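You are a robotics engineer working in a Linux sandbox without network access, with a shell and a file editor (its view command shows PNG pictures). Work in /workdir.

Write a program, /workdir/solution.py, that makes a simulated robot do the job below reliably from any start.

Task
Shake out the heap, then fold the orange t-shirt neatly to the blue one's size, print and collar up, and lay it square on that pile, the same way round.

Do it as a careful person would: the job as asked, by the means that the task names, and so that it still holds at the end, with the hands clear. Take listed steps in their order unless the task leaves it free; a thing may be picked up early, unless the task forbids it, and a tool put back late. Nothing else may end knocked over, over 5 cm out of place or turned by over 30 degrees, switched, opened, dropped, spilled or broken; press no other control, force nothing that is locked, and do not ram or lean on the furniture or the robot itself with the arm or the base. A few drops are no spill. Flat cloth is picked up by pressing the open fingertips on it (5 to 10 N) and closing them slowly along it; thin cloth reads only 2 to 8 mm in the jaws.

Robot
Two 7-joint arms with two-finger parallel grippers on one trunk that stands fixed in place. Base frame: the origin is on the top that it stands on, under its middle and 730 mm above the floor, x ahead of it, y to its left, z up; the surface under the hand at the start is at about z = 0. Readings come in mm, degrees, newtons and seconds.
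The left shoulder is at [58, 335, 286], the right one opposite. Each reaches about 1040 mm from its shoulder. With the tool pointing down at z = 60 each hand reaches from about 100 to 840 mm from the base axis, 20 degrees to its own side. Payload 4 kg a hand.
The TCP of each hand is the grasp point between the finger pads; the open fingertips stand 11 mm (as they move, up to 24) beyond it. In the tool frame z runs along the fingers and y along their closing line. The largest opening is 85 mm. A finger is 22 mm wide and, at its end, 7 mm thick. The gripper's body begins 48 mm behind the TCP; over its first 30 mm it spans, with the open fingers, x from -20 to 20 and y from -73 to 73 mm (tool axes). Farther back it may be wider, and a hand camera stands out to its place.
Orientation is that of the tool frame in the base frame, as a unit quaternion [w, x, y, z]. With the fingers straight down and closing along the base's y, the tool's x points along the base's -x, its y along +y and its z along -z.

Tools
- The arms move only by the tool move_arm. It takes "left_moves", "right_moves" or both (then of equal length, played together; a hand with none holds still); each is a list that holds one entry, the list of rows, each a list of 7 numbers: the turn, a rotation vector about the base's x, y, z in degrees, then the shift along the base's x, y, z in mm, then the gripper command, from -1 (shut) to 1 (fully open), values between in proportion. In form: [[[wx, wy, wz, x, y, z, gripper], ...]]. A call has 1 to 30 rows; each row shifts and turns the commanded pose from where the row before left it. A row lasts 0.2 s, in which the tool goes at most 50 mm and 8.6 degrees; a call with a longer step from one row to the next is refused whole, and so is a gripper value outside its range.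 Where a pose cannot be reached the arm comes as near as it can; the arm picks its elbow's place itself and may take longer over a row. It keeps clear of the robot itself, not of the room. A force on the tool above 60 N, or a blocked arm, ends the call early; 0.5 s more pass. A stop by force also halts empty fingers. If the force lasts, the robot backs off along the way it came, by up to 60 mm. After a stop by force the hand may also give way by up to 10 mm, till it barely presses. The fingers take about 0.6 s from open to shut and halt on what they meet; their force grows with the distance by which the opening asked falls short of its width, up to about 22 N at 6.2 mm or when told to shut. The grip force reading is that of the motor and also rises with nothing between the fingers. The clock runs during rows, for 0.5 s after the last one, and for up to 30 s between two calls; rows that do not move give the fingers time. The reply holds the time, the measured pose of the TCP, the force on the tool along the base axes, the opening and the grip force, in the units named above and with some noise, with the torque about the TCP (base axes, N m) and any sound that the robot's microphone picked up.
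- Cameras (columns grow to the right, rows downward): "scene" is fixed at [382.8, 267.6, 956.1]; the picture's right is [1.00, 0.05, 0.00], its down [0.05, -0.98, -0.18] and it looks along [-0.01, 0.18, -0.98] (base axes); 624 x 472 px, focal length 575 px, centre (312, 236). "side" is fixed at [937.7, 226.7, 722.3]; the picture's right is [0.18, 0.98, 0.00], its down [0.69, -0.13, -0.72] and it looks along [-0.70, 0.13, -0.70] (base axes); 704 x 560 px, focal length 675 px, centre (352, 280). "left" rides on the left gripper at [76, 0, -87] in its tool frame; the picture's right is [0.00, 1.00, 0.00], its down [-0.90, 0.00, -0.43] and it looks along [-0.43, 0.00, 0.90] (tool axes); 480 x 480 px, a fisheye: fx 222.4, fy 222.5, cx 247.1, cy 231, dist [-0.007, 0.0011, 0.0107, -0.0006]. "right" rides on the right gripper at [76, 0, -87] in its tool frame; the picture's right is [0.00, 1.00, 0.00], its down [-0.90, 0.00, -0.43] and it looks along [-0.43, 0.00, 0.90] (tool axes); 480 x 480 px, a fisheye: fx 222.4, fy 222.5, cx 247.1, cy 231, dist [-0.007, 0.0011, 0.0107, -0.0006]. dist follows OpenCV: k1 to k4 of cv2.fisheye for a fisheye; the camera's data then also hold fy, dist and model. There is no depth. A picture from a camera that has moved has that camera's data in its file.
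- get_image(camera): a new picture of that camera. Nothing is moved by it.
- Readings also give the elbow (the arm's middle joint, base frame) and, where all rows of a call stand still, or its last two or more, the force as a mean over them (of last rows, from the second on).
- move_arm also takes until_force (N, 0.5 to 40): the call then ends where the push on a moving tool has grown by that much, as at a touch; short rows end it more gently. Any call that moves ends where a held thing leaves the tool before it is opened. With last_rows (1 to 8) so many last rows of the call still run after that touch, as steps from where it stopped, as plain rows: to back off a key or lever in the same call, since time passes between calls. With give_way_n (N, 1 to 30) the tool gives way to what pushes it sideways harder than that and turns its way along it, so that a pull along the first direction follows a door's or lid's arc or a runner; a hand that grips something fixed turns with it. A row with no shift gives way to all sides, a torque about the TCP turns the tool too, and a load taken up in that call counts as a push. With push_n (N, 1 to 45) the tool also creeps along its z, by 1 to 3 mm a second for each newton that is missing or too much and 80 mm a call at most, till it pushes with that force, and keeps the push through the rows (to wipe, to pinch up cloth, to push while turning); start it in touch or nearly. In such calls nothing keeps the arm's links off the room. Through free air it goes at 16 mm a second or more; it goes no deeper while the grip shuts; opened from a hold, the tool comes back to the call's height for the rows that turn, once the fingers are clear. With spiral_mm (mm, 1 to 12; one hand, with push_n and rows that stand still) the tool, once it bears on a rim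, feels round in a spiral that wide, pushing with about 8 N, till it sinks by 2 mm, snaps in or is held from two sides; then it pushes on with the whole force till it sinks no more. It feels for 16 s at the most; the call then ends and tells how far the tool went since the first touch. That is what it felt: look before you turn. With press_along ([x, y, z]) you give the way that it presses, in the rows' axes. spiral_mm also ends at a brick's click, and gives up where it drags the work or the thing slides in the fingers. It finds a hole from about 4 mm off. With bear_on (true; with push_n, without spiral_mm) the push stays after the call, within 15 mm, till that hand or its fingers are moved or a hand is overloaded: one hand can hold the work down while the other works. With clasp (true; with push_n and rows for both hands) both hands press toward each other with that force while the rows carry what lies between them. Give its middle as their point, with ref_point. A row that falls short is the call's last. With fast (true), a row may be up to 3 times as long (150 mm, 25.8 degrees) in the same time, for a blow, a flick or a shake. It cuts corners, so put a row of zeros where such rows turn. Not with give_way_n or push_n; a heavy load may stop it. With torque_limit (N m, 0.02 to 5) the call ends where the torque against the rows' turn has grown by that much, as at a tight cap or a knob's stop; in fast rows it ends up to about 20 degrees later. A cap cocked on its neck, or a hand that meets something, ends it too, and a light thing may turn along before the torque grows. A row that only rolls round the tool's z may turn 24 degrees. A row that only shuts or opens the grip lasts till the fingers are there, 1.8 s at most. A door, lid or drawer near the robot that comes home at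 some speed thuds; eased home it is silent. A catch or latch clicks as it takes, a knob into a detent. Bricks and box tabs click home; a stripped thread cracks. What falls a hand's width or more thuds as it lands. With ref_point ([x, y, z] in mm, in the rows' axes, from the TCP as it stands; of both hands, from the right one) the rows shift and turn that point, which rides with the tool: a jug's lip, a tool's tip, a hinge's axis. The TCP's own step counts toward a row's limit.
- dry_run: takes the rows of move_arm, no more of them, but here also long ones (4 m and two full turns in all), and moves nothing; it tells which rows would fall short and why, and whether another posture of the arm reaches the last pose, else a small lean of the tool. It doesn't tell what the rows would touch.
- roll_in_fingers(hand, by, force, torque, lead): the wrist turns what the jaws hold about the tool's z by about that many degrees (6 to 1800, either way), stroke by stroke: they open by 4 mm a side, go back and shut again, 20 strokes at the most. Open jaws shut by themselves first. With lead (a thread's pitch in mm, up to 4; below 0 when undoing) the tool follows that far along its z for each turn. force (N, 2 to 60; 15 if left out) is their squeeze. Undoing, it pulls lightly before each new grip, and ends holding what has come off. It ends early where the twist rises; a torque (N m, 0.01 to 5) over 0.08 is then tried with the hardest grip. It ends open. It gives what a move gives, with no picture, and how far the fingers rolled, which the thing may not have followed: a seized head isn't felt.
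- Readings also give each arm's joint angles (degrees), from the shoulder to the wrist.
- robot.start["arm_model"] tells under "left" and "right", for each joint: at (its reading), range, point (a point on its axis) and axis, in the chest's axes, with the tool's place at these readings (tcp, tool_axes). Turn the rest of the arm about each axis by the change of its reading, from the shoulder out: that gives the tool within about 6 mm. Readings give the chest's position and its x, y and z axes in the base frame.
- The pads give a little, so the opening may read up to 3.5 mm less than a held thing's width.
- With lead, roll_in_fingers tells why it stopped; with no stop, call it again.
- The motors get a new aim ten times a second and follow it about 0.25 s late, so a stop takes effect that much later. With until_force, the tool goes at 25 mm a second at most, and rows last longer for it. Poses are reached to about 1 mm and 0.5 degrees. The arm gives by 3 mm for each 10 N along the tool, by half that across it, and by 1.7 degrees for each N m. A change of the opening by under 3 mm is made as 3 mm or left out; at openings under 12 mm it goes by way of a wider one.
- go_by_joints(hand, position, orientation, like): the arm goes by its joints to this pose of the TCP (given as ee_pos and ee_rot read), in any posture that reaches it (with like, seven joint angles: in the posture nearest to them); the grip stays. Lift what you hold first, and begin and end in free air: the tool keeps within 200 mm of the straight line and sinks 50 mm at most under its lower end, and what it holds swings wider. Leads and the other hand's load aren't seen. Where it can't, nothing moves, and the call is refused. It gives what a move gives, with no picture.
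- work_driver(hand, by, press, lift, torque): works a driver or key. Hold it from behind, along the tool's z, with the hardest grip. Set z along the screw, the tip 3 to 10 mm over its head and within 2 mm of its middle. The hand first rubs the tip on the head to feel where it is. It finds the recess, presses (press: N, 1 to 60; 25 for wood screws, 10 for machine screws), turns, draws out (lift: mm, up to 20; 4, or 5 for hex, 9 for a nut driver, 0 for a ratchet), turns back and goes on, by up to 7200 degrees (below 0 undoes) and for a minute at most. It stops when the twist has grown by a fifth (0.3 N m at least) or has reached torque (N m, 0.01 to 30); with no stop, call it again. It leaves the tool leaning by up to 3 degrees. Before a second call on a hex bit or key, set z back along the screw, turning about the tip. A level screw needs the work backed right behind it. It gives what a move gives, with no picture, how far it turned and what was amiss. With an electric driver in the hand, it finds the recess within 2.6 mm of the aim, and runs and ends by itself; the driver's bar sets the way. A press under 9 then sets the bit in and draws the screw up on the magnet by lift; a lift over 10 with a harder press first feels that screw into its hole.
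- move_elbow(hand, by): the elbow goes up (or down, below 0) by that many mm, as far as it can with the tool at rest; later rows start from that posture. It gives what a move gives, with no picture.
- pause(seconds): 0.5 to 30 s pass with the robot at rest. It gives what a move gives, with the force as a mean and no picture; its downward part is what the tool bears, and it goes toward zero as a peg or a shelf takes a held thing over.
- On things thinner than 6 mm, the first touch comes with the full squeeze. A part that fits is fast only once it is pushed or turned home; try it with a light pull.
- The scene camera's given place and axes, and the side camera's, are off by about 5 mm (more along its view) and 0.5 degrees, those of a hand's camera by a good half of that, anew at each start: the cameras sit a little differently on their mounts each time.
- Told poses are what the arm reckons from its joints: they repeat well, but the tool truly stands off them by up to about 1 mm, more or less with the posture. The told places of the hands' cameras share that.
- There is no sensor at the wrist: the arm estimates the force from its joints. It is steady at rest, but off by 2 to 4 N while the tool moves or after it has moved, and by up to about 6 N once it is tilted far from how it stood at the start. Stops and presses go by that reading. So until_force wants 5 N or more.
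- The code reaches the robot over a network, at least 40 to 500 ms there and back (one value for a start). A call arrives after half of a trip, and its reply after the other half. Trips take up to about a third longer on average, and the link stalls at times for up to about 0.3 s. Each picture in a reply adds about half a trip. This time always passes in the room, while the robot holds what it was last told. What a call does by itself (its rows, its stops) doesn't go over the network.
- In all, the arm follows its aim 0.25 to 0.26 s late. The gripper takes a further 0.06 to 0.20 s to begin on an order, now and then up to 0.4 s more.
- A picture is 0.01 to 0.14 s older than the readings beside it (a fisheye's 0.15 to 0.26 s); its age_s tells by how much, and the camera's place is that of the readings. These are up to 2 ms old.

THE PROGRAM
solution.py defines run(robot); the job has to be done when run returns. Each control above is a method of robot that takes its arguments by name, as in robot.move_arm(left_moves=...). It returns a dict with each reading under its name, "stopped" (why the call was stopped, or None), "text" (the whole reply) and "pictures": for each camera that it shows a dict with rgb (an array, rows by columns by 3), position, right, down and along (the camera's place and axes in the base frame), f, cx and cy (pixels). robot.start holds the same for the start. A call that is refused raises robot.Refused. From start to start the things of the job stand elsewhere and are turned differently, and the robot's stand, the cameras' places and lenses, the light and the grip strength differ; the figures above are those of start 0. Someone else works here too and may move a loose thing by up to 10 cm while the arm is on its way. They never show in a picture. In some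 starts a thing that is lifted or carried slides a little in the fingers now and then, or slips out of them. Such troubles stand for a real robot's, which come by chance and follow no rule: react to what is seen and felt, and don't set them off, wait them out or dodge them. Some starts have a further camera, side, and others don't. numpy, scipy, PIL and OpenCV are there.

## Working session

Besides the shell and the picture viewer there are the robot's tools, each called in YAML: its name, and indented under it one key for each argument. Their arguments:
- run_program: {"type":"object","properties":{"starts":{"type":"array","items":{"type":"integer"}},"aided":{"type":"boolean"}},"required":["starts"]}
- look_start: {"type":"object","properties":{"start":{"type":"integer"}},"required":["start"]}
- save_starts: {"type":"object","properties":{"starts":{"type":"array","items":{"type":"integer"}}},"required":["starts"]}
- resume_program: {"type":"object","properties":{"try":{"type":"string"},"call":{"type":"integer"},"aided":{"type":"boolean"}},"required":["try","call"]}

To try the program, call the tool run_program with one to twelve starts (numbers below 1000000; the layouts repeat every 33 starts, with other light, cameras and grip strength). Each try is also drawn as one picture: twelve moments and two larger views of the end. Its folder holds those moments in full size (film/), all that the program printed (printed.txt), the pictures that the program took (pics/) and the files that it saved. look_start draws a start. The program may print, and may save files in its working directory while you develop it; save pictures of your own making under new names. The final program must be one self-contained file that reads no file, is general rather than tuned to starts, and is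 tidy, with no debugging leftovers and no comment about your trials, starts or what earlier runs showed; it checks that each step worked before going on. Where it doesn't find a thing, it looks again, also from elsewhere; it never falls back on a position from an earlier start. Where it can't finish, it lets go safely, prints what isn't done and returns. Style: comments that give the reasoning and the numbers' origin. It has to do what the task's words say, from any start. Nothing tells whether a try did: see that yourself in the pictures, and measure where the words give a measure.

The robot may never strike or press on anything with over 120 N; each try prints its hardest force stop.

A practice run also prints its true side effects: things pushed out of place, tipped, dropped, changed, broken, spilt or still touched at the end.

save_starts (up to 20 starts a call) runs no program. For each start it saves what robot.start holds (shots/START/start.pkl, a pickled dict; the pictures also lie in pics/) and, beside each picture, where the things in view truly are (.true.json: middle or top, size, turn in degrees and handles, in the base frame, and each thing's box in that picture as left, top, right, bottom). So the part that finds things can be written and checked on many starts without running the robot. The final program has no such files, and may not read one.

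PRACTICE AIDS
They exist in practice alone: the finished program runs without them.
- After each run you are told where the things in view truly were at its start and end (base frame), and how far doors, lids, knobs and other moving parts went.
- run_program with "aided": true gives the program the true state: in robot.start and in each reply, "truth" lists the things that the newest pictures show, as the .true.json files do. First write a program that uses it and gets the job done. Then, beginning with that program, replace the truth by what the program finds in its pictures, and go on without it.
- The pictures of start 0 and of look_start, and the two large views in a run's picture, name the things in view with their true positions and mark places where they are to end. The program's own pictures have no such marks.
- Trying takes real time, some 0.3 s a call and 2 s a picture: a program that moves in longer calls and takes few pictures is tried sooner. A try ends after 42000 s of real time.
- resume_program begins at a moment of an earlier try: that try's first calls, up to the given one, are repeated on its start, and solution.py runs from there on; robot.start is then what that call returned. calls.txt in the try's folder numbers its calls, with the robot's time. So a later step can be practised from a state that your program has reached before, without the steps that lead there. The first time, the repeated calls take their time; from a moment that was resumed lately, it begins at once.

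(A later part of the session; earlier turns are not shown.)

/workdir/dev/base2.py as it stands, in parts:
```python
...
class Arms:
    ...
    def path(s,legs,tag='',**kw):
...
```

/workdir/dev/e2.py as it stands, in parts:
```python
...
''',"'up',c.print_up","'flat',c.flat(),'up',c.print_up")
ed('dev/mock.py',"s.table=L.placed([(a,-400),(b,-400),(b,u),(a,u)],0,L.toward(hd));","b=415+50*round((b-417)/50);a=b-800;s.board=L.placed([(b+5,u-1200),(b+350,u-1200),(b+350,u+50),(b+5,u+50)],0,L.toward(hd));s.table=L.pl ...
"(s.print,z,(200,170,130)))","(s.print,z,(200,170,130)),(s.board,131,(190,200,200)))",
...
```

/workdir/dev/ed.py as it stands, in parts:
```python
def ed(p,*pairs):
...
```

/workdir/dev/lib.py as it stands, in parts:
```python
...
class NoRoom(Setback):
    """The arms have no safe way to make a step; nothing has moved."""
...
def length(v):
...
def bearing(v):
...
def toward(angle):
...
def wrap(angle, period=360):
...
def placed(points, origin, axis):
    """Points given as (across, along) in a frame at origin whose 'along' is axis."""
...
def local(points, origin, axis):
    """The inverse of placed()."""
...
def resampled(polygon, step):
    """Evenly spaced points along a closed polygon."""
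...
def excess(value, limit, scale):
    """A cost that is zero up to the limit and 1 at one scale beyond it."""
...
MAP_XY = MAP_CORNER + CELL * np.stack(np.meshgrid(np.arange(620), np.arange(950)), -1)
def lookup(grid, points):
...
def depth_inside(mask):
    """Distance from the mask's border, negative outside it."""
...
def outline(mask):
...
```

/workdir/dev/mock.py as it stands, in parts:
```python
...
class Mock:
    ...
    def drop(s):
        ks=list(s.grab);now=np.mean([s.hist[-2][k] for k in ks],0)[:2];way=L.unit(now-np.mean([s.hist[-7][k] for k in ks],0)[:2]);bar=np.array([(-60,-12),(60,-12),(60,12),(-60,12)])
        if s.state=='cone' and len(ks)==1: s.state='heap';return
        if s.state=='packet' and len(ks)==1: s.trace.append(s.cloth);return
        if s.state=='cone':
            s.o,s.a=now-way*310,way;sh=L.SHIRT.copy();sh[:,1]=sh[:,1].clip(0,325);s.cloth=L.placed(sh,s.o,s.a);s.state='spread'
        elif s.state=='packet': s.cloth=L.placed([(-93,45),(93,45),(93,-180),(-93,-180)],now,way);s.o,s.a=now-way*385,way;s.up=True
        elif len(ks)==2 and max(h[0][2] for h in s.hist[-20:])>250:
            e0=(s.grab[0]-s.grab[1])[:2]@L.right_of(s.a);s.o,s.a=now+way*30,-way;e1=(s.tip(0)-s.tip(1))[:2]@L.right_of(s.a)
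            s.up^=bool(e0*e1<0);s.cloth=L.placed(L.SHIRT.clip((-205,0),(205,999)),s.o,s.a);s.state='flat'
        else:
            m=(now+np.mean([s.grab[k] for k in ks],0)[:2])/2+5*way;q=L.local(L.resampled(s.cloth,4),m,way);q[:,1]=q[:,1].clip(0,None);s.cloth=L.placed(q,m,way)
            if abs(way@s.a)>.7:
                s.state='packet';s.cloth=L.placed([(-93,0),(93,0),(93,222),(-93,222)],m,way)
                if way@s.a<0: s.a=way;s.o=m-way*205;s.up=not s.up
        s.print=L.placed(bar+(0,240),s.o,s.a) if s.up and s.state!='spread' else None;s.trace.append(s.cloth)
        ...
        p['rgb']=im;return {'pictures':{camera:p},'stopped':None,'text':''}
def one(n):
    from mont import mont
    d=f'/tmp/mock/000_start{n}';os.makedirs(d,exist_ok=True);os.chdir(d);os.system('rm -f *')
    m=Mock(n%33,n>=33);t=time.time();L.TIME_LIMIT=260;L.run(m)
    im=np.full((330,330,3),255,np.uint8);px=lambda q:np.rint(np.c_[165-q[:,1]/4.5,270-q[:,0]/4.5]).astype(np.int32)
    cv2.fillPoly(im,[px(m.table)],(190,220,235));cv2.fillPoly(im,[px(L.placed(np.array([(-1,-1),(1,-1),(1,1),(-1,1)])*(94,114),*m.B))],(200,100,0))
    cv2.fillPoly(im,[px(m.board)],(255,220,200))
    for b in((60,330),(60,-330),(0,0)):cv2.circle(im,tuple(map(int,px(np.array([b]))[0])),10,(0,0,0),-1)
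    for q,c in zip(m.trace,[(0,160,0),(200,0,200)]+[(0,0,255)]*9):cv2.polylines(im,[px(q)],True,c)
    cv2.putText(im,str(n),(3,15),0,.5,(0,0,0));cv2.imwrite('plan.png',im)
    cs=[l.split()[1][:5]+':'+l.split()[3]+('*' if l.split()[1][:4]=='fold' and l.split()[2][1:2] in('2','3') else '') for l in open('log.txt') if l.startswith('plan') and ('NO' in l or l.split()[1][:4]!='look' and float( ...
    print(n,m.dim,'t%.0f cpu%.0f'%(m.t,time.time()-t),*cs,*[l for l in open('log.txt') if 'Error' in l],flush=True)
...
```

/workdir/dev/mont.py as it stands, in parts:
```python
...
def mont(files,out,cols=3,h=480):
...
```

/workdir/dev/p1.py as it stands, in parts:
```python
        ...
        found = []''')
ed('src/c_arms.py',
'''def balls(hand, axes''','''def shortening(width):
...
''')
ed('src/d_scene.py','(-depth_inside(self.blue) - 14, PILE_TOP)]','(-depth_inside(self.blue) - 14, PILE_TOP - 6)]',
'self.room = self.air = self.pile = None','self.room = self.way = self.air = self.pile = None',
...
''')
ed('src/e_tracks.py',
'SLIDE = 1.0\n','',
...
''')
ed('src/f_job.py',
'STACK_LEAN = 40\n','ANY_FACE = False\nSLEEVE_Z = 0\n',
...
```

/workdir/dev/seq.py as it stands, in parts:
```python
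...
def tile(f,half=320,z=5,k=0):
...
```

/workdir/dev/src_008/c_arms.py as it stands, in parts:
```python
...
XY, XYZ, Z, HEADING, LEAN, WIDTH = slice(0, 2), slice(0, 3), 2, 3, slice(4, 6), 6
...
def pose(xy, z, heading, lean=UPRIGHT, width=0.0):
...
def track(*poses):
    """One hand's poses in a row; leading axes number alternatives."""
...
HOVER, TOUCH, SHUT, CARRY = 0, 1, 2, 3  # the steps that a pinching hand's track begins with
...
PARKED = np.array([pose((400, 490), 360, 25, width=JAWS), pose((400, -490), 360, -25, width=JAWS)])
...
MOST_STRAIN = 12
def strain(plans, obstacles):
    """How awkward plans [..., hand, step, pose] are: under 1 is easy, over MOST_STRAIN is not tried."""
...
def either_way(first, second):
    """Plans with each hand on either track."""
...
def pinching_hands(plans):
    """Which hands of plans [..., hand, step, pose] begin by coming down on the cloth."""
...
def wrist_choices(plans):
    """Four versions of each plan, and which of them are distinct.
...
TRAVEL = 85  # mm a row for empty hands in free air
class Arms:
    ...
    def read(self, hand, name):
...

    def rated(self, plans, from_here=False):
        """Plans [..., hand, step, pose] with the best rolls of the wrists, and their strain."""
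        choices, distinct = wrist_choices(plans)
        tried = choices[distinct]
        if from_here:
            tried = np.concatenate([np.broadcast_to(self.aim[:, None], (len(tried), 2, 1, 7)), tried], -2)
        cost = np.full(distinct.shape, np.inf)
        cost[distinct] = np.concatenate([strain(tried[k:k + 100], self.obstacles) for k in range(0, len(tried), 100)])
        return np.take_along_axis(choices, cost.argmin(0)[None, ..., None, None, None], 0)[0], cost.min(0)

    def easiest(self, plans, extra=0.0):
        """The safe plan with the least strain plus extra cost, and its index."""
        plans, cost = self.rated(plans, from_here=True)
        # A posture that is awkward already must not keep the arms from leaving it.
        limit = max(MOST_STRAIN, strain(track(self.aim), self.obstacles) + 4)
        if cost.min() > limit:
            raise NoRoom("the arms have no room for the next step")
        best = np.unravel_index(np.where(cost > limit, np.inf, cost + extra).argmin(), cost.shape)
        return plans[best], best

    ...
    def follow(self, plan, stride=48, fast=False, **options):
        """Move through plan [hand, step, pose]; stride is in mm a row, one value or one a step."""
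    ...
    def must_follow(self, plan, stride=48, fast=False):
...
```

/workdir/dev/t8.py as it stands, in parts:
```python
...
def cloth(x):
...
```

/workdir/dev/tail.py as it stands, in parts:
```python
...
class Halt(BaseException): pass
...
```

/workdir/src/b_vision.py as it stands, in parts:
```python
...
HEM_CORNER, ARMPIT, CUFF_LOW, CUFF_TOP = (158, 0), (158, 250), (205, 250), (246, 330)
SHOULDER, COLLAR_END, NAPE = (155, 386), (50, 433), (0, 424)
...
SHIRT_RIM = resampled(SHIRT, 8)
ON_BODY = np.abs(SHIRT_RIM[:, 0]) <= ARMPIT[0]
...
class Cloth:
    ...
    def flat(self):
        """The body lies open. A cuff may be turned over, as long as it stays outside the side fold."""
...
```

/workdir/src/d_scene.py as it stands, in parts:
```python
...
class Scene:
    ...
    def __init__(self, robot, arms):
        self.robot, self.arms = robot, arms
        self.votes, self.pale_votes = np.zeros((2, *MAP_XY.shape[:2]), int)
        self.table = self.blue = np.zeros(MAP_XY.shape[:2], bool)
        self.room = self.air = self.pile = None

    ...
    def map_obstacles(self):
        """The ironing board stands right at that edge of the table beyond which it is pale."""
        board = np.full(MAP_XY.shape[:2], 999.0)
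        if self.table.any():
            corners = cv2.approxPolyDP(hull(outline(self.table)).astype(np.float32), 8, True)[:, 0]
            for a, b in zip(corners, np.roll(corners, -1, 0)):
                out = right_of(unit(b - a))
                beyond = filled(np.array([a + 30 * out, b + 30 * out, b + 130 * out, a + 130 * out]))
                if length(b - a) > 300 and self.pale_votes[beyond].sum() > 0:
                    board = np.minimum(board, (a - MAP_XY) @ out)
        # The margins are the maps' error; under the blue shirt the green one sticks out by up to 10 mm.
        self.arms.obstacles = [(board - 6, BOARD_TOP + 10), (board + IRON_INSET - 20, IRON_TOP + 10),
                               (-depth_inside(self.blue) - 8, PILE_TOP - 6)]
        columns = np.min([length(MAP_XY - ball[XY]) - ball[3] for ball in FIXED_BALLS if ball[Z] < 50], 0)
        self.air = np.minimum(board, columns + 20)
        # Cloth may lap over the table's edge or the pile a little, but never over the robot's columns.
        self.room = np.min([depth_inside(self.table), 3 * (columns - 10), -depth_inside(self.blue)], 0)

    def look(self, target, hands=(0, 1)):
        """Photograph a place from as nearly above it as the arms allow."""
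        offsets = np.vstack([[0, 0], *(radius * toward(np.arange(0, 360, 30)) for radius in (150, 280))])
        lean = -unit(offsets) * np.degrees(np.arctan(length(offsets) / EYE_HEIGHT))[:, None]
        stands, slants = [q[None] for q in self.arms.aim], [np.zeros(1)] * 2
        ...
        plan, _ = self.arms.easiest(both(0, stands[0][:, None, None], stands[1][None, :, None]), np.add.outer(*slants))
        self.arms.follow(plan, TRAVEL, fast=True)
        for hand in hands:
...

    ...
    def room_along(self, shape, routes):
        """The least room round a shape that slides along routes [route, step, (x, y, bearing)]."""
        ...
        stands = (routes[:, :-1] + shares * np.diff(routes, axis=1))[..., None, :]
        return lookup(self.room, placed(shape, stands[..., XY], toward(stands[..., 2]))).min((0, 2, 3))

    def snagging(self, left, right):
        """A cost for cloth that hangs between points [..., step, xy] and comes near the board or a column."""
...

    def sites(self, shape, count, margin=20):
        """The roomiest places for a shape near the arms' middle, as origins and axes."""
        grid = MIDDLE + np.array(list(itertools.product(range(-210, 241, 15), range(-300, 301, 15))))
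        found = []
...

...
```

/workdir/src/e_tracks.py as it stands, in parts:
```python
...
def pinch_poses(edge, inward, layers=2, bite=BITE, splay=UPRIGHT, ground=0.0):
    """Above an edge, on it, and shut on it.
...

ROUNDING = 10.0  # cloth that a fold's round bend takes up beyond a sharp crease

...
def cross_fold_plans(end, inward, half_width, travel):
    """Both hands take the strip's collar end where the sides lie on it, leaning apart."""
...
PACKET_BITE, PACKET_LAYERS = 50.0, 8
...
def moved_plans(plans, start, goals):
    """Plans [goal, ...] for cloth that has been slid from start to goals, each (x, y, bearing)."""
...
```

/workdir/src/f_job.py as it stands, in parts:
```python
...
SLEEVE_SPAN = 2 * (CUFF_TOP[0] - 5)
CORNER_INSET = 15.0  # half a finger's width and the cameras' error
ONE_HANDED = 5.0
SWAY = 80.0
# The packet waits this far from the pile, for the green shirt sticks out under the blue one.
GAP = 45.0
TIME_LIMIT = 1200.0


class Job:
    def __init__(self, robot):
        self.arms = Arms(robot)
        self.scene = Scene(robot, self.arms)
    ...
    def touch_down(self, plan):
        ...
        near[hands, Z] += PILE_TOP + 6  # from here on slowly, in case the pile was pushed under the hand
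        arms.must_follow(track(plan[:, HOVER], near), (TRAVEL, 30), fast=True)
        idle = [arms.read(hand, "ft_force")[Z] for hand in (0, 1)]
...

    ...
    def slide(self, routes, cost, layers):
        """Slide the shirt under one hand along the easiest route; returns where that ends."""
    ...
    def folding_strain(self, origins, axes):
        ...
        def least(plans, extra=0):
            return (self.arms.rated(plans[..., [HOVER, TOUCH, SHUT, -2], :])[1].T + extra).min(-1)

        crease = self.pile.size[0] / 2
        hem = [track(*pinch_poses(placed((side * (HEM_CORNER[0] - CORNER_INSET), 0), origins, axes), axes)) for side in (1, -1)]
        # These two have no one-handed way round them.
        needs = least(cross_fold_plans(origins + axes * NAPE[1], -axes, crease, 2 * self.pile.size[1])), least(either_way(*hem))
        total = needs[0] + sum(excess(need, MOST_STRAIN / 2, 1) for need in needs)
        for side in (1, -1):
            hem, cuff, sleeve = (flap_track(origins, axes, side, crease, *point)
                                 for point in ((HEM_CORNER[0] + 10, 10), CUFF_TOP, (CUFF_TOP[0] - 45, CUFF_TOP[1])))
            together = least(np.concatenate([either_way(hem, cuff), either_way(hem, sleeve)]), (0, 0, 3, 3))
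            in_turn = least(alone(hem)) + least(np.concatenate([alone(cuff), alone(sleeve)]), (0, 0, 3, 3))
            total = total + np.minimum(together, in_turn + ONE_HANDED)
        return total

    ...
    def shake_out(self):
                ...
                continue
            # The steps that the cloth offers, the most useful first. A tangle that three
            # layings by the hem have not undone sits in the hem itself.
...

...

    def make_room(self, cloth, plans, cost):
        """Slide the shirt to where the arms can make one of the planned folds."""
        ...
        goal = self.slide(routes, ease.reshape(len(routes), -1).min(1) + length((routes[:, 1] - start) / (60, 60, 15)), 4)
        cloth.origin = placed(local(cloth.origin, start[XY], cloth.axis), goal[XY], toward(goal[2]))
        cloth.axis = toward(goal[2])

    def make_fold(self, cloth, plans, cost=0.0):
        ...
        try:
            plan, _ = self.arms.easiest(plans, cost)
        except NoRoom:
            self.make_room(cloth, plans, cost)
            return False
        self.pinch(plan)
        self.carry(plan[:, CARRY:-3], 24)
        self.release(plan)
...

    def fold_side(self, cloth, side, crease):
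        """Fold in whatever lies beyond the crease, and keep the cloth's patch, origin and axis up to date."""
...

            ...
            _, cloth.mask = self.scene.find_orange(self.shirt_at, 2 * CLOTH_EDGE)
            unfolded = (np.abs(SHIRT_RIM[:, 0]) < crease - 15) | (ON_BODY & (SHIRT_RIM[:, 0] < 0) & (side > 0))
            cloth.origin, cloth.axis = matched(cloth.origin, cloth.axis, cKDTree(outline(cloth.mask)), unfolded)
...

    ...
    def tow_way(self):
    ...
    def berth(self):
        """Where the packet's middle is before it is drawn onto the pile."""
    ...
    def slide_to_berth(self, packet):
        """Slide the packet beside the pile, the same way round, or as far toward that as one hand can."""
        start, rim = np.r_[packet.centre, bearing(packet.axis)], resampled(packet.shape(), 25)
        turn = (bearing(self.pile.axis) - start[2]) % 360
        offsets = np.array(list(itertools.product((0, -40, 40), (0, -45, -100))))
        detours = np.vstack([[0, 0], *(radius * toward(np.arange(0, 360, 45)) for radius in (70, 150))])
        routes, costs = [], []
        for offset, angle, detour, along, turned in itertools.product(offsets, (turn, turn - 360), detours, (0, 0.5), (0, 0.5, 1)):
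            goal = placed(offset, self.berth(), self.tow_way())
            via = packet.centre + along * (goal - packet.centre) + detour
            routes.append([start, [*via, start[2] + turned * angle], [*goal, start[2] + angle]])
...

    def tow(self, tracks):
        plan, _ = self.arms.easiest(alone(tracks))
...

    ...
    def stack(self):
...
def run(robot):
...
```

```bash
cd /workdir/dev; grep "^[0-9]" /tmp/mock.out | sort -n | sed 's/ cpu[0-9]*//; s/, -[0-9]*,/,/' | cut -c1-170; grep -v "^[0-9]" /tmp/mock.out | sort | uniq -c; grep -L RESULT /tmp/mock/*/log.txt | sed 's/.*start//; s/\/.*//' | sort -n | tr '\n' ' '
```

```text
0 (45, 465, 760) t189 lay_b:5/24 fold_:0/11* fold:NO13 fold:6/6* tow_o:8/8
1 (45, 365, 858) t192 lay_b:7/5111 fold_:NO15 make_:0/6 fold_:1/6 fold_:0/6 fold:NO15 make_:0/5 fold:8/8* slide:1/5 tow_o:8/8
2 (45, 465, 862) t192 lay_b:5/24 fold_:0/11* fold:NO13 fold:6/6* tow_o:9/9
3 (45, 515, 864) t223 lay_b:7/19 open_:0/5 fold:8/8 tow_o:6/6
4 (45, 365, 803) t192 lay_b:7/5111 fold_:NO15 make_:0/7 fold_:1/6* fold_:0/5* fold:NO37 make_:0/7 fold:7/7* tow_o:8/8
5 (0, 415, 812) t165 lay_b:2/16 fold_:0/5* fold_:4/7 tow_o:7/7
6 (-45, 365, 875) t195 lay_b:4/668 fold_:7/15* fold:NO60 make_:0/39 fold:NO35 make_:0/6 slide:1/5
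7 (0, 415, 614) t267 lay_b:3/64 fold_:0/5* fold_:0/5* fold:NO14 make_:0/14 fold:NO14 make_:0/14 fold:NO14 make_:0/14 lay_b:3/65 fold_:0/5* fold_:0/5*
8 (-45, 315, 861) t264 lay_b:2/5 open_:0/15 fold:6/6 slide:0/55 tow_o:NO12
9 (0, 415, 806) t179 lay_b:3/19 open_:0/16 fold:12/12 tow_o:7/7
10 (-45, 415, 719) t123 sprea:6/31 lay_b:NO18 sprea:6/31 lay_b:NO18 sprea:NO38
11 (45, 515, 907) t187 lay_b:10/19 fold:8/8 slide:0/5 tow_o:7/7
12 (45, 365, 762) t192 lay_b:9/10615 fold_:0/7* fold_:NO25 fold:NO82 make_:0/9 fold:10/10* tow_o:7/7
13 (45, 365, 759) t191 lay_b:7/5112 fold_:NO15 make_:0/7 fold_:1/6* fold_:0/5* fold:NO37 make_:0/7 fold:7/7* slide:0/10 tow_o:8/8
14 (0, 415, 714) t176 lay_b:0/13 fold_:3/6 fold_:0/5* fold:5/5 slide:0/9 tow_o:5/5
15 (-45, 365, 756) t189 lay_b:10/68 fold_:NO65 fold:NO23 make_:0/7 fold:5/5 slide:1/6 tow_o:7/7
16 (0, 415, 756) t175 lay_b:6/13 open_:0/7 tow_o:8/8
17 (45, 515, 707) t183 lay_b:11/38 open_:0/15 fold_:3/5 fold:7/7 slide:0/6 tow_o:8/8
18 (0, 415, 708) t169 lay_b:0/22 fold_:0/7* fold_:0/5* fold:6/6 slide:0/45 tow_o:5/5
19 (-45, 315, 913) t184 fold:7/7 slide:0/47 tow_o:11/11
20 (0, 415, 612) t176 lay_b:1/25 open_:0/14 fold_:0/7* fold_:0/5* fold:9/9* tow_o:8/8
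21 (0, 415, 762) t174 lay_b:7/14 open_:0/10 tow_o:11/11
22 (45, 465, 813) t192 lay_b:5/24 fold_:0/11* fold:NO13 fold:6/6* tow_o:12/12
23 (45, 515, 767) t183 lay_b:10/19 fold:8/8 slide:0/9 tow_o:12/12
24 (-45, 465, 810) t172 sprea:9/24 lay_b:11/4901 fold_:1/7* fold:NO72 make_:0/38 fold:NO50 make_:0/37 fold:NO49 make_:0/36 sprea:NO67
25 (45, 465, 708) t190 lay_b:5/24 fold_:0/11* fold:NO13 tow_o:8/8
26 (45, 465, 818) t183 lay_b:5/24 fold_:0/11* fold:7/7* tow_o:8/8
27 (45, 465, 854) t276 lay_b:5/24 fold_:0/11* fold:NO13 fold:6/6*
28 (45, 365, 753) t193 sprea:2/5 lay_b:7/5108 fold_:NO15 make_:0/9 fold_:4/11* fold_:0/5* fold:NO34 make_:0/6 fold:7/7* slide:0/6
29 (45, 515, 712) t179 lay_b:10/18 slide:0/6 tow_o:10/10
30 (45, 465, 709) t188 lay_b:5/24 fold_:0/11* fold:NO13 fold:6/6* tow_o:10/10
31 (45, 515, 813) t186 lay_b:7/19 fold:8/8 tow_o:10/10
32 (0, 415, 708) t166 lay_b:0/25 fold_:4/8 fold_:0/5* fold:8/8 slide:0/9
33 (45, 465, 760) t189 lay_b:5/24 lay_b:2/34 fold_:0/7*
34 (45, 365, 858) t251 lay_b:7/5111 lay_b:NO19 fold_:0/5* fold_:0/5* fold:NO85 make_:1/26 fold:NO36 make_:0/8 fold:8/8 slide:1/22 tow_o:8/8
35 (45, 465, 862) t334 lay_b:5/24 lay_b:1/34 open_:0/19 fold_:0/8* fold:NO25 make_:0/10 fold:NO15 make_:0/9 fold:NO14 make_:0/9 fold_:0/5* fold:NO362
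36 (45, 515, 864) t204 lay_b:7/19 lay_b:1/13 open_:0/14 fold:6/6 tow_o:5/5
37 (45, 365, 803) t232 lay_b:7/5111 lay_b:NO19 fold_:0/5* fold_:0/8* fold:NO103 make_:1/19 fold:NO28 make_:0/19 fold:NO28 make_:0/18
38 (0, 415, 812) t206 lay_b:2/16 lay_b:1/12 open_:0/9 fold_:3/6 fold_:0/5* fold:6/6 tow_o:6/6
39 (-45, 365, 875) t291 lay_b:4/668 lay_b:5/29 open_:0/18 fold_:1/9* fold:NO18 make_:0/12 fold:NO18 make_:0/12 fold:NO18 make_:0/12 fold_:0/5* fold_:0/5*
40 (0, 415, 614) t191 lay_b:3/64 lay_b:4/111 fold_:10/14 fold_:0/5* fold:8/8 slide:0/63 tow_o:7/7
41 (-45, 315, 861) t207 lay_b:2/5 lay_b:2/6 fold:10/10 slide:1/5 tow_o:7/7
42 (0, 415, 806) t202 lay_b:3/19 lay_b:5/12 fold_:0/5* tow_o:7/7
43 (-45, 415, 719) t294 sprea:6/31 lay_b:NO18 sprea:6/31 fold_:NO13 make_:0/7 fold_:5/11 fold_:NO65 fold:NO107 make_:0/22 fold:NO19 make_:0/20 fold:NO19
44 (45, 515, 907) t211 lay_b:10/19 lay_b:1/10 fold:7/7 slide:0/5 tow_o:5/5
45 (45, 365, 762) t164 lay_b:9/10615 lay_b:NO63 lay_b:NO98
46 (45, 365, 759) t233 lay_b:7/5112 lay_b:NO19 fold_:0/5* fold_:0/5* fold:NO102 make_:1/20 fold:NO28 make_:1/16 fold:NO14 make_:1/15
47 (0, 415, 714) t198 lay_b:0/13 tow_o:9/9
48 (-45, 365, 756) t205 lay_b:10/68 lay_b:9/42 fold_:NO52 fold:8/8* slide:0/69 tow_o:9/9
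49 (0, 415, 756) t202 lay_b:6/13 lay_b:1/9 open_:0/9 fold_:0/5* tow_o:5/5
50 (45, 515, 707) t217 lay_b:11/38 lay_b:4/13 fold:NO14 make_:0/5 fold:11/11 slide:0/6 tow_o:7/7
51 (0, 415, 708) t199 lay_b:0/22 lay_b:1/6 open_:0/9 tow_o:6/6
52 (-45, 315, 913) t218 lay_b:1/13 open_:0/8 fold:NO14 fold:6/6 tow_o:7/7
53 (0, 415, 612) t218 lay_b:1/25 lay_b:1/104 fold_:0/5* fold:9/9 slide:0/69 tow_o:5/5
54 (0, 415, 762) t203 lay_b:7/14 lay_b:1/9 fold_:0/5* tow_o:8/8
55 (45, 465, 813) t213 lay_b:5/24 lay_b:1/28 open_:0/8 fold_:1/6* fold:NO22 make_:0/8 fold:7/7* tow_o:8/8
56 (45, 515, 767) t206 lay_b:10/19 lay_b:1/13 open_:0/18 fold:7/7 slide:0/8 tow_o:7/7
57 (-45, 465, 810) t102 sprea:9/24 lay_b:11/4901 lay_b:NO33 sprea:NO13
58 (45, 465, 708) t211 lay_b:5/24 lay_b:1/36 open_:0/19 fold_:0/8* fold:NO20 make_:0/6 fold:6/6* tow_o:8/8
59 (45, 465, 818) t210 lay_b:5/24 lay_b:1/33 open_:0/11 fold_:0/5* fold:NO20 make_:0/5 fold:6/6* tow_o:8/8
60 (45, 465, 854) t275 lay_b:5/24 lay_b:1/31 fold_:0/5* fold:NO26 make_:0/13 fold:11/11*
61 (45, 365, 753) t246 sprea:2/5 lay_b:7/5108 lay_b:NO18 sprea:2/5 open_:0/17 fold_:0/5* fold:NO185 make_:0/50 fold:NO60 make_:0/31 fold:NO33 make_:0/29
62 (45, 515, 712) t206 lay_b:10/18 lay_b:6/19 open_:0/13 fold:12/12 slide:0/6 tow_o:6/6
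63 (45, 465, 709) t209 lay_b:5/24 lay_b:1/32 open_:0/7 fold_:0/5* fold:NO20 make_:0/5 fold:6/6* tow_o:8/8
64 (45, 515, 813) t209 lay_b:7/19 lay_b:1/11 open_:0/6 fold:6/6
65 (0, 415, 708) t186 lay_b:0/25 lay_b:1/20 tow_o:8/8
      6 Not done: the shirt is not folded, and the time is up.
      1 Starting over: a side does not stay folded.
     10 Starting over: the arms have no room for the last fold.
      4 Starting over: the arms have no room for the next step.
     10 Starting over: the shirt is not where it was trailed out.
      2 Starting over: there is no free way to the pile.
7 8 10 24 27 37 39 43 45 46 57 60 61 69 77 97 
```

```bash
cd /tmp/mock; for s in 7 39 35 9 3 62; do echo "== $s"; grep -B1 -A1 "^plan fold " 000_start$s/log.txt | grep -v "^--" | head -6 | tr '\n' ' '; echo; done; for s in 8 27 60 22; do echo "== $s"; grep -A9 "^plan fold \[" 000_start$s/log.txt >/dev/null; grep "^box\|slide_to\|^plan tow\|SETB\|why" 000_start$s/log.txt | grep -v "^[0-9]" | sed -n '/^box/,$p' | head -12 | tr '\n' ' '; echo; done; for s in 1 34 12 45 10 57 6; do echo "== $s"; grep -B1 -A1 "^plan lay_by" 000_start$s/log.txt | grep -v "^--" | head -6| sed 's/overlap.*up//' | tr '\n' ' '; echo; done; cd /workdir/dev; python3 -c "
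import cv2
from mont import mont
mont([cv2.imread(f'/tmp/mock/000_start{n}/plan.png') for n in (1,34,12,45,6,39,7,8,10,43,24,27)],'m.png',4,330)"
```

```text
== 7
SETBACK the arms have no room for the next step plan fold - NO14    why Llean 3@1.0 Rfixed 5@8.0 arms 10@8.0 SETBACK the arms have no room for the next step plan fold - NO14    why Llean 3@1.0 Rfixed 5@8.0 arms 10@8.0 
== 39
SETBACK the arms have no room for the next step plan fold - NO18    why arms 19@9.0 SETBACK the arms have no room for the next step plan fold - NO18    why arms 19@9.0 
== 35
SETBACK the arms have no room for the next step plan fold - NO25    why Lfixed 27@9.0 Rlean 3@1.0 arms 4@-0.3 SETBACK the arms have no room for the next step plan fold - NO15    why arms 17@-0.3 
== 9
box 59 [378,-42] 45 [193,429] out 2 full 0.98 plan fold [4] 12/12    why Lfixed 9@8.0 Lobst 6@1.0 Rlean 3@1.0 Robst 5@8.3 arms 8@-0.3 
== 3
box 59 [376,57] -126 [193,429] out 1 full 0.98 plan fold [1] 8/8    why arms 9@-0.3 
== 62
box 69 [368,25] 51 [192,429] out 2 full 0.99 plan fold [4] 12/12    why Lfixed 2@9.0 arms 13@-0.3 
== 8
box 59 [405,-57] -137 [192,428] out 1 full 0.98    why arms 7@-0.3 box 67 [516,47] 43 [187,222] out -0 full 0.99 plan slide_to_berth [1,1] 0/55 box 76 [459,-423] 132 [186,222] out -0 full 0.99 SETBACK the arms have no room for the next step plan tow_on - NO12    why Robst 14@1.0 SETBACK the shirt is not where it was trailed out SETBACK the shirt is not where it was trailed out 
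== 27
box 59 [360,125] -150 [192,428] out 2 full 0.99 SETBACK the arms have no room for the next step    why Rlean 3@1.0 Robst 6@8.3 arms 15@-0.3 box 65 [360,124] -135 [193,429] out 1 full 0.98    why Rlean 3@1.0 arms 7@-0.3 box 73 [467,233] 45 [185,222] out -0 full 0.99 SETBACK there is no free way to the pile SETBACK the shirt is not where it was trailed out SETBACK the shirt is not where it was trailed out SETBACK the shirt is not where it was trailed out SETBACK the shirt is not where it was trailed out SETBACK the shirt is not where it was trailed out 
== 60
box 69 [363,123] 34 [192,429] out 1 full 0.99 SETBACK the arms have no room for the next step    why Lfixed 28@9.0 Rlean 5@1.0 arms 3@-0.3 box 75 [434,193] 4 [191,428] out 2 full 0.99    why Llean 3@1.0 arms 12@8.3    why arms 12@-1.0 box 83 [281,181] -176 [186,223] out 0 full 0.99 SETBACK there is no free way to the pile SETBACK the shirt is not where it was trailed out SETBACK the shirt is not where it was trailed out SETBACK the shirt is not where it was trailed out 
== 22
box 59 [360,125] -150 [192,428] out 2 full 0.99 SETBACK the arms have no room for the next step    why Rlean 3@1.0 Robst 6@8.3 arms 15@-0.3 box 65 [360,124] -135 [194,429] out 1 full 0.98    why Rlean 3@1.0 arms 7@-0.3 box 73 [467,232] 44 [186,222] out -0 full 0.99 plan slide_to_berth [0,1] 0/4 box 83 [431,365] -142 [187,223] out -0 full 0.99 plan tow_on [0] 12/12    why Lobst 13@1.0 box 96 [282,559] -142 [189,226] out -0 full 0.99 
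== 1
cloth 27  False [475,300] -175 hems 1 plan lay_by_hem [1,22] 7/5111    why Lfixed 8@5.0 
== 34
cloth 27  False [475,300] -175 hems 1 plan lay_by_hem [1,22] 7/5111    why Lfixed 8@5.0 SETBACK the arms have no room for the next step plan lay_by_hem - NO19    why Robst 22@1.0 
== 12
cloth 27  False [467,298] -163 hems 1 plan lay_by_hem [1,1] 9/10615    why Lfixed 11@4.0 
== 45
cloth 27  False [467,298] -163 hems 1 plan lay_by_hem [1,1] 9/10615    why Lfixed 11@4.0 SETBACK the arms have no room for the next step plan lay_by_hem - NO63    why Rlean 5@5.0 Runeven 17@1.0 Rfixed 5@10.0 Robst 4@8.3 arms 70@-0.3 
== 10
SETBACK the arms have no room for the next step plan lay_by_hem - NO18    why Lfixed 19@9.0 SETBACK the arms have no room for the next step plan lay_by_hem - NO18    why Lfixed 19@9.0 
== 57
cloth 27  False [192,12] -49 hems 1 plan lay_by_hem [0,2] 11/4901    why Rfixed 12@9.7 SETBACK the arms have no room for the next step plan lay_by_hem - NO33    why Rfixed 36@6.7 arms 36@5.0 
== 6
cloth 27  False [452,-282] 174 hems 1 plan lay_by_hem [1,71] 4/668    why Lroll 2@5.0 Rfixed 3@5.0 
```

View /workdir/dev/m.png

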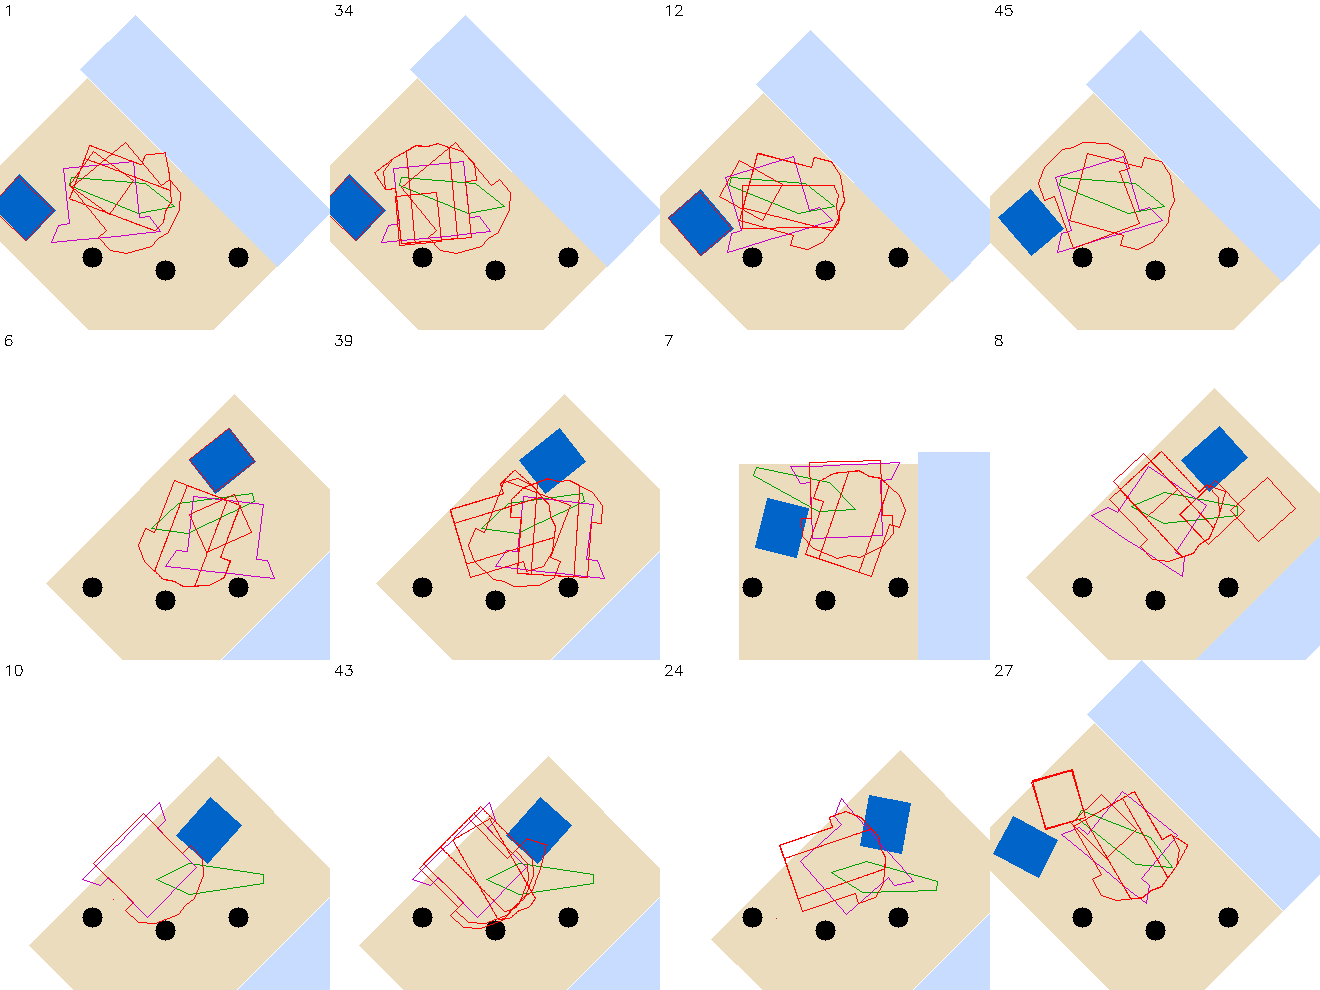

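```bash
cd /workdir; cat > /tmp/p2.py <<'EOF'
import sys;sys.path.insert(0,'/workdir/dev')
from ed import ed
ed('src/c_arms.py',('    def rated(','    def easiest('),'''    def approaches(self, goals):
        """Ways from here to goals [..., hand, pose]: straight, and with empty hands swinging apart to turn."""
        here = np.broadcast_to(self.aim, goals.shape)
        halfway = (here + goals) / 2
        apart = pose((goals[..., XY] + PARKED[:, XY]) / 2, PARKED[:, Z], goals[..., HEADING], goals[..., LEAN], goals[..., WIDTH])
        return np.stack([track(here, via, goals) for via in (halfway, np.where(here[..., [WIDTH]] > 0, apart, halfway))])

    def rated(self, plans, from_here=False):
        """Plans [..., hand, step, pose] with the best rolls of the wrists, and their strain."""
        def rate(some):
            cost = strain(some, self.obstacles)
            fair = cost < 4 * MOST_STRAIN
            if from_here and fair.any():
                cost[fair] = np.maximum(cost[fair], strain(self.approaches(some[fair, :, 0]), self.obstacles).min(0))
            return cost

        choices, distinct = wrist_choices(plans)
        tried = choices[distinct]
        cost = np.full(distinct.shape, np.inf)
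        cost[distinct] = np.concatenate([rate(tried[k:k + 100]) for k in range(0, len(tried), 100)])
        return np.take_along_axis(choices, cost.argmin(0)[None, ..., None, None, None], 0)[0], cost.min(0)

    def approach(self, plan):
        """The plan with the easier way to its first step put before it."""
        ways = self.approaches(plan[:, 0])
        return np.concatenate([ways[(strain(ways, self.obstacles) + (0, 1)).argmin()][:, 1:2], plan], 1)

''')
ed('src/d_scene.py','self.arms.follow(plan, TRAVEL, fast=True)','self.arms.follow(self.arms.approach(plan), TRAVEL, fast=True)',
'self.room = self.air','self.room = self.lane = self.air',
'''        self.room = np.min([depth_inside(self.table), 3 * (columns - 10), -depth_inside(self.blue)], 0)
''','''        edge, things = depth_inside(self.table), np.minimum(3 * (columns - 10), -depth_inside(self.blue))
        self.room = np.minimum(edge, things)
        # Sliding cloth pushes what it meets, but is stiff enough to stand out over the edge.
        self.lane = np.minimum(edge + 60, things)
''','lookup(self.room, placed(shape, stands','lookup(self.lane, placed(shape, stands',
'''    def snagging(''','''    def routes(self, shape, start, goals, costs):
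        """Free routes on which a shape slides from start to one of the goals, each (x, y, bearing), and their costs.

        A route may also end at its corner, since one hand can't always go the whole way.
        """
        best = np.argsort(costs)[:12]
        goals, costs = np.tile(goals[best], (2, 1)), np.tile(costs[best], 2)
        goals[:, 2] = start[2] + (goals[:, 2] - start[2]) % 360 - np.repeat((0, 360), len(best))
        detours = np.vstack([[0, 0], *(radius * toward(np.arange(0, 360, 45)) for radius in (60, 130, 220))])
        corners = np.array([start + (goals - start) * (along, along, turned) + [*detour, 0]
                            for detour, along, turned in itertools.product(detours, (0, 0.5), (0, 0.5, 1))])
        routes = track(start, corners, goals).reshape(-1, 3, 3)
        legs = length(np.diff(routes, axis=1) / (100, 100, 30))
        room = self.room_along(shape, routes)
        costs = np.tile(costs, len(corners)) + legs.sum(1) + excess(50 - room, 0, 10)
        free = np.flatnonzero(room > min(22, lookup(self.lane, placed(shape, start[XY], toward(start[2]))).min() - 5))
        if not len(free):
            raise NoRoom("there is no free way to slide the shirt")
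        best = free[costs[free].argsort()[:300]]
        return np.concatenate([routes[best], routes[best][:, [0, 1, 1]]]), np.r_[costs[best], costs[best] + 8 + legs[best, 1]]

    def snagging(''','range(-210, 241, 15), range(-300, 301, 15)','range(-240, 241, 15), range(-360, 361, 15)')
ed('src/f_job.py','GAP = 45.0','GAP = 65.0',
'arms.must_follow(track(plan[:, HOVER], near), (TRAVEL, 30), fast=True)','arms.must_follow(arms.approach(track(plan[:, HOVER], near)), (TRAVEL, TRAVEL, 30), fast=True)',
('        # These two have no one-handed','        for side in (1, -1):\n            hem, cuff'),
'''        # The cost of each has a cap, since the shirt can be slid to where there is room.
        total = least(either_way(*hem)).clip(0, 20)
        total += least(cross_fold_plans(origins + axes * NAPE[1], -axes, crease, 2 * self.pile.size[1])).clip(0, MOST_STRAIN)
''','total = total + np.minimum(together, in_turn + ONE_HANDED)','total += np.minimum(together, in_turn + ONE_HANDED).clip(0, 25)',
'''        hem = [track(*pinch_poses(placed((side * (HEM_CORNER[0] - CORNER_INSET), 0), origins, axes), axes)) for side in (1, -1)]
''','','either_way(*hem)','hem_plans(origins, axes)',
"CORNER_INSET = 15.0  # half a finger's width and the cameras' error\n",'',
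'''            # The steps that the cloth offers,''','''            pinches = hem_plans(cloth.origin, cloth.axis)
            if cloth.flat() and hem_lays < 4 and self.arms.rated(pinches)[1].min() > MOST_STRAIN - 2:
                hem_lays += 1
                with contextlib.suppress(NoRoom):
                    self.make_room(cloth, pinches)
                    continue
            # The steps that the cloth offers,''',
('    def make_room(','        cloth.origin = placed(local('),'''    def cramped(self, plans):
        """A cost for plans that pinch at the table's very edge or against a thing on it."""
        return (self.scene.crowding(plans[..., [TOUCH], XY], 35) * pinching_hands(plans)).max(-1)

    def make_room(self, cloth, plans, cost=0.0):
        """Slide the shirt to where the arms can play one of the plans."""
        start = np.r_[MAP_XY[cloth.mask].mean(0), bearing(cloth.axis)]
        shape = local(resampled(outline(cloth.mask), 25), start[XY], cloth.axis)
        shifts = np.vstack([[0, 0], *(radius * toward(np.arange(0, 360, 45)) for radius in (45, 100, 160))])
        origins, axes = self.scene.sites(shape, 8, 30)
        goals = np.vstack([start + [(*shift, turn) for shift in shifts for turn in range(-45, 46, 15)], np.c_[origins, bearing(axes)]])
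        crowding = self.scene.crowding(placed(shape, goals[:, None, XY], toward(goals[:, 2:])), 30)
        roomy = crowding < crowding.min() + 10
        moved = moved_plans(plans[..., KEY_STEPS, :], start, goals[roomy])
        ease = self.arms.rated(moved)[1] + self.cramped(moved)
        ease = (ease + excess(ease, MOST_STRAIN / 2, 1) + cost).reshape(len(moved), -1).min(1)
        turn = np.abs(wrap(goals[roomy, 2] - start[2]))
        goal = self.slide(*self.scene.routes(shape, start, goals[roomy], ease + crowding[roomy] + turn / 30), 3)
''','''        try:
            plan, _ = self.arms.easiest(plans, cost)
        except NoRoom:
            self.make_room(cloth, plans, cost)
            return False
''','''        if (self.arms.rated(plans)[1] + self.cramped(plans)).min() > MOST_STRAIN:
            self.make_room(cloth, plans, cost)
            return False
        plan, _ = self.arms.easiest(plans, cost + self.cramped(plans))
''','plans[..., [HOVER, TOUCH, SHUT, -2], :]','plans[..., KEY_STEPS, :]',
'def fold_side(self, cloth, side, crease):','def fold_side(self, cloth, side, crease, first):',
'(ON_BODY & (SHIRT_RIM[:, 0] < 0) & (side > 0))','(ON_BODY & (SHIRT_RIM[:, 0] * side < 0) & first)',
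'''        for side in (1, -1):
            self.fold_side(cloth, side, self.pile.size[0] / 2 - 2)
''','''        freer = max((1, -1), key=lambda side: lookup(self.scene.room, placed((side * CUFF_TOP[0], CUFF_TOP[1]), cloth.origin, cloth.axis)))
        for side in (freer, -freer):
            self.fold_side(cloth, side, self.pile.size[0] / 2 - 2, side == freer)
''',
('        start, rim = np.r_[packet.centre','    def tow('),'''        offsets = np.array(list(itertools.product((0, -40, 40), (0, -45, -100))))
        goals = np.array([[*placed(offset, self.berth(), self.tow_way()), bearing(self.pile.axis)] for offset in offsets])
        start = np.r_[packet.centre, bearing(packet.axis)]
        self.slide(*self.scene.routes(resampled(packet.shape(), 25), start, goals, length(offsets / (15, 40))), PACKET_LAYERS - 1)

''')
ed('src/e_tracks.py','''ROUNDING = 10.0''','''CORNER_INSET = 15.0  # half a finger's width and the cameras' error


def hem_plans(origins, axes):
    """Both hands pinch the hem of a flat shirt."""
    return either_way(*(track(*pinch_poses(placed((side * (HEM_CORNER[0] - CORNER_INSET), 0), origins, axes), axes))
                        for side in (1, -1)))


KEY_STEPS = [HOVER, TOUCH, SHUT, -2, -1]  # enough of a fold to judge it by
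ROUNDING = 10.0''')
ed('dev/mock.py',"if s.state=='packet' and len(ks)==1: s.trace.append(s.cloth);return","if s.state=='packet' and len(ks)==1: s.trace.append(s.cloth);return",
"L.TIME_LIMIT=260;L.run(m)","L.TIME_LIMIT=260;L.Job.let_go=stop;L.run(m)","def one(n):","def stop(*a): raise L.Halt()\ndef one(n):",
"float(l.split('/')[-1])>4)][:12]","(float(l.split('/')[-1])>6 or 'make_' in l))][:12]+['OK' if 'RESULT' in open('log.txt').read() else 'FAIL']")
EOF
python3 /tmp/p2.py; sh build.sh; cd dev; cat > mk.sh <<'EOF'
cd /workdir/dev; OMP_NUM_THREADS=1 python3 mock.py "$1" > /tmp/mock.out 2>&1; sed 's/, -[0-9]*,/,/' /tmp/mock.out | sort -n | uniq -c | cut -c7-190
EOF
sh mk.sh "[7,8,10,24,27,37,39,43,45,46,57,60,61,35,0,6]"
```

```text
1 0 (45, 465, 760) t197 cpu30 lay_b:2/31 fold_:5/13* make_:0/5 OK
4 Starting over: the arms have no room for the last fold.
2 Starting over: the arms have no room for the next step.
1 Starting over: there is no free way to slide the shirt.
1 6 (-45, 365, 875) t183 cpu24 lay_b:1/35 open_:0/14 OK
1 7 (0, 415, 614) t197 cpu29 lay_b:2/35 fold_:10/10 make_:0/29 fold:8/8 slide:0/7 OK
1 8 (-45, 315, 861) t190 cpu25 open_:0/15 slide:0/10 OK
1 10 (-45, 415, 719) t120 cpu21 sprea:6/31 lay_b:NO16 sprea:6/31 lay_b:NO17 sprea:NO38 FAIL
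1 24 (-45, 465, 810) t203 cpu22 sprea:9/24 lay_b:9/179 fold_:1/9* make_:5/183 fold:12/12 slide:2/12 OK
1 27 (45, 465, 854) t187 cpu25 lay_b:6/37 slide:1/12 OK
1 35 (45, 465, 862) t222 cpu41 lay_b:2/31 lay_b:1/17 make_:0/9 fold:7/7 OK
1 37 (45, 365, 803) t202 cpu48 lay_b:1/42 make_:0/2 lay_b:3/46 open_:0/19 fold_:4/14* make_:0/721 make_:0/255 make_:0/201 FAIL
1 39 (-45, 365, 875) t99 cpu27 lay_b:1/35 lay_b:NO252 FAIL
1 43 (-45, 415, 719) t141 cpu19 sprea:6/31 lay_b:NO16 sprea:6/31 fold_:11/20* fold_:6/15* make_:0/1026 FAIL
1 45 (45, 365, 762) t210 cpu57 lay_b:1/42 make_:0/2 lay_b:2/49 open_:0/16 make_:0/34 make_:0/244 make_:0/220 make_:0/232 FAIL
1 46 (45, 365, 759) t203 cpu49 lay_b:1/42 make_:0/2 lay_b:3/30 open_:0/10 fold_:4/7 make_:0/353 make_:0/317 make_:0/327 FAIL
1 57 (-45, 465, 810) t111 cpu19 sprea:9/24 lay_b:9/179 lay_b:NO33 sprea:NO70 FAIL
1 60 (45, 465, 854) t235 cpu46 lay_b:6/37 make_:0/2 lay_b:1/17 make_:0/8 slide:1/8 OK
1 61 (45, 365, 753) t203 cpu50 lay_b:5/46 make_:0/2 lay_b:4/31 open_:0/10 fold_:4/7 make_:0/818 make_:0/385 make_:0/405 FAIL
```

```bash
cd /tmp/mock; for s in 37 46 39 10 57; do echo "== $s"; grep "^box\|^cloth\|^plan [^l]\|lay_by\|why" 000_start$s/log.txt | grep -v "^[0-9]" | sed 's/overlap.*up//' | tail -n +6 | tr '\n' ' '; echo; done
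```

```text
== 37
plan spread [0,10] 1/1 cloth 27  False [474,342] -159 hems 1 plan lay_by_hem [1,0] 1/42 cloth 39  True [556,383] -141 hems 1 plan make_room [1,0] 0/2 cloth 45  True [443,270] -141 hems 1 plan lay_by_hem [0,13] 3/46 cloth 55  False [286,73] 48 hems 1 plan open_sleeves [1,0] 0/19 cloth 61  False [286,74] 47 hems 1 plan fold_side [1,2] 0/3 plan fold_side [2,4] 4/14    why Lobst 5@0.7 box 77 [433,232] 47 [193,429] out 1 full 0.98 plan make_room [1,0] 0/721 box 83 [273,231] 32 [192,428] out 2 full 0.99 plan make_room [1,0] 0/255 box 89 [305,199] 32 [192,428] out 2 full 0.99 plan make_room [1,0] 0/201 
== 46
plan spread [0,10] 1/1 cloth 27  False [474,342] -159 hems 1 plan lay_by_hem [1,0] 1/42 cloth 39  True [556,383] -141 hems 1 plan make_room [1,0] 0/2 cloth 45  True [443,270] -141 hems 1 plan lay_by_hem [0,43] 3/30 cloth 55  False [273,60] 73 hems 1 plan open_sleeves [1,0] 0/10 cloth 61  False [273,60] 73 hems 1 plan fold_side [1,0] 0/0 plan fold_side [1,2] 4/7 box 77 [337,265] 73 [191,428] out 2 full 0.99 plan make_room [1,0] 0/353 box 83 [295,264] 28 [191,428] out 1 full 0.99 plan make_room [1,0] 0/317 box 89 [294,264] 28 [191,429] out 1 full 0.99 plan make_room [1,0] 0/327 
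== 39
plan spread [0,21] 0/0 cloth 27  False [452,-282] 174 hems 1 plan lay_by_hem [1,56] 1/35 cloth 37  True [367,-465] 99 hems 1 plan lay_by_hem - NO252    why Llean 50@1.0 Luneven 226@1.0 Rroll 3@1.0 arms 22@-0.3 plan trail_out [1,0,1] 0/-33 plan trail_plan [0,53] 0/0 cloth 45  True [360,-457] 97 hems 0 
== 10
plan spread [0,0] 6/31    why Lfixed 6@5.7 cloth 27  False [171,-31] 45 hems 1 plan lay_by_hem - NO16    why Lfixed 18@10.0 Robst 12@8.0 plan trail_out [0,0,0] 0/-24 plan trail_plan [0,44] 0/1 cloth 35  False [166,-39] 46 hems 1 plan spread [0] 1/1 plan spread [0,0] 6/31    why Lfixed 7@5.7 cloth 46  True [411,212] -134 hems 1 plan lay_by_hem - NO17    why Lfixed 18@10.0 Robst 14@8.0 plan trail_out [0,3,5] 0/-17 plan trail_plan [0,14] 0/1 cloth 54  True [407,212] -133 hems 1 plan spread - NO38    why Robst 43@1.0 
== 57
plan spread [0,10] 9/24    why Rroll 3@5.0 Rfixed 10@5.7 cloth 27  False [192,12] -49 hems 1 plan lay_by_hem [0,6] 9/179    why Rfixed 10@6.7    why Rfixed 7@-1.0 cloth 39  True [242,129] -78 hems 1 plan lay_by_hem - NO33    why Rfixed 36@6.7 arms 36@5.0 plan trail_out [0,3,8] 0/-31 plan trail_plan [0,7] 0/1 cloth 47  True [239,129] -77 hems 1 plan spread - NO70    why Robst 76@1.0 
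```

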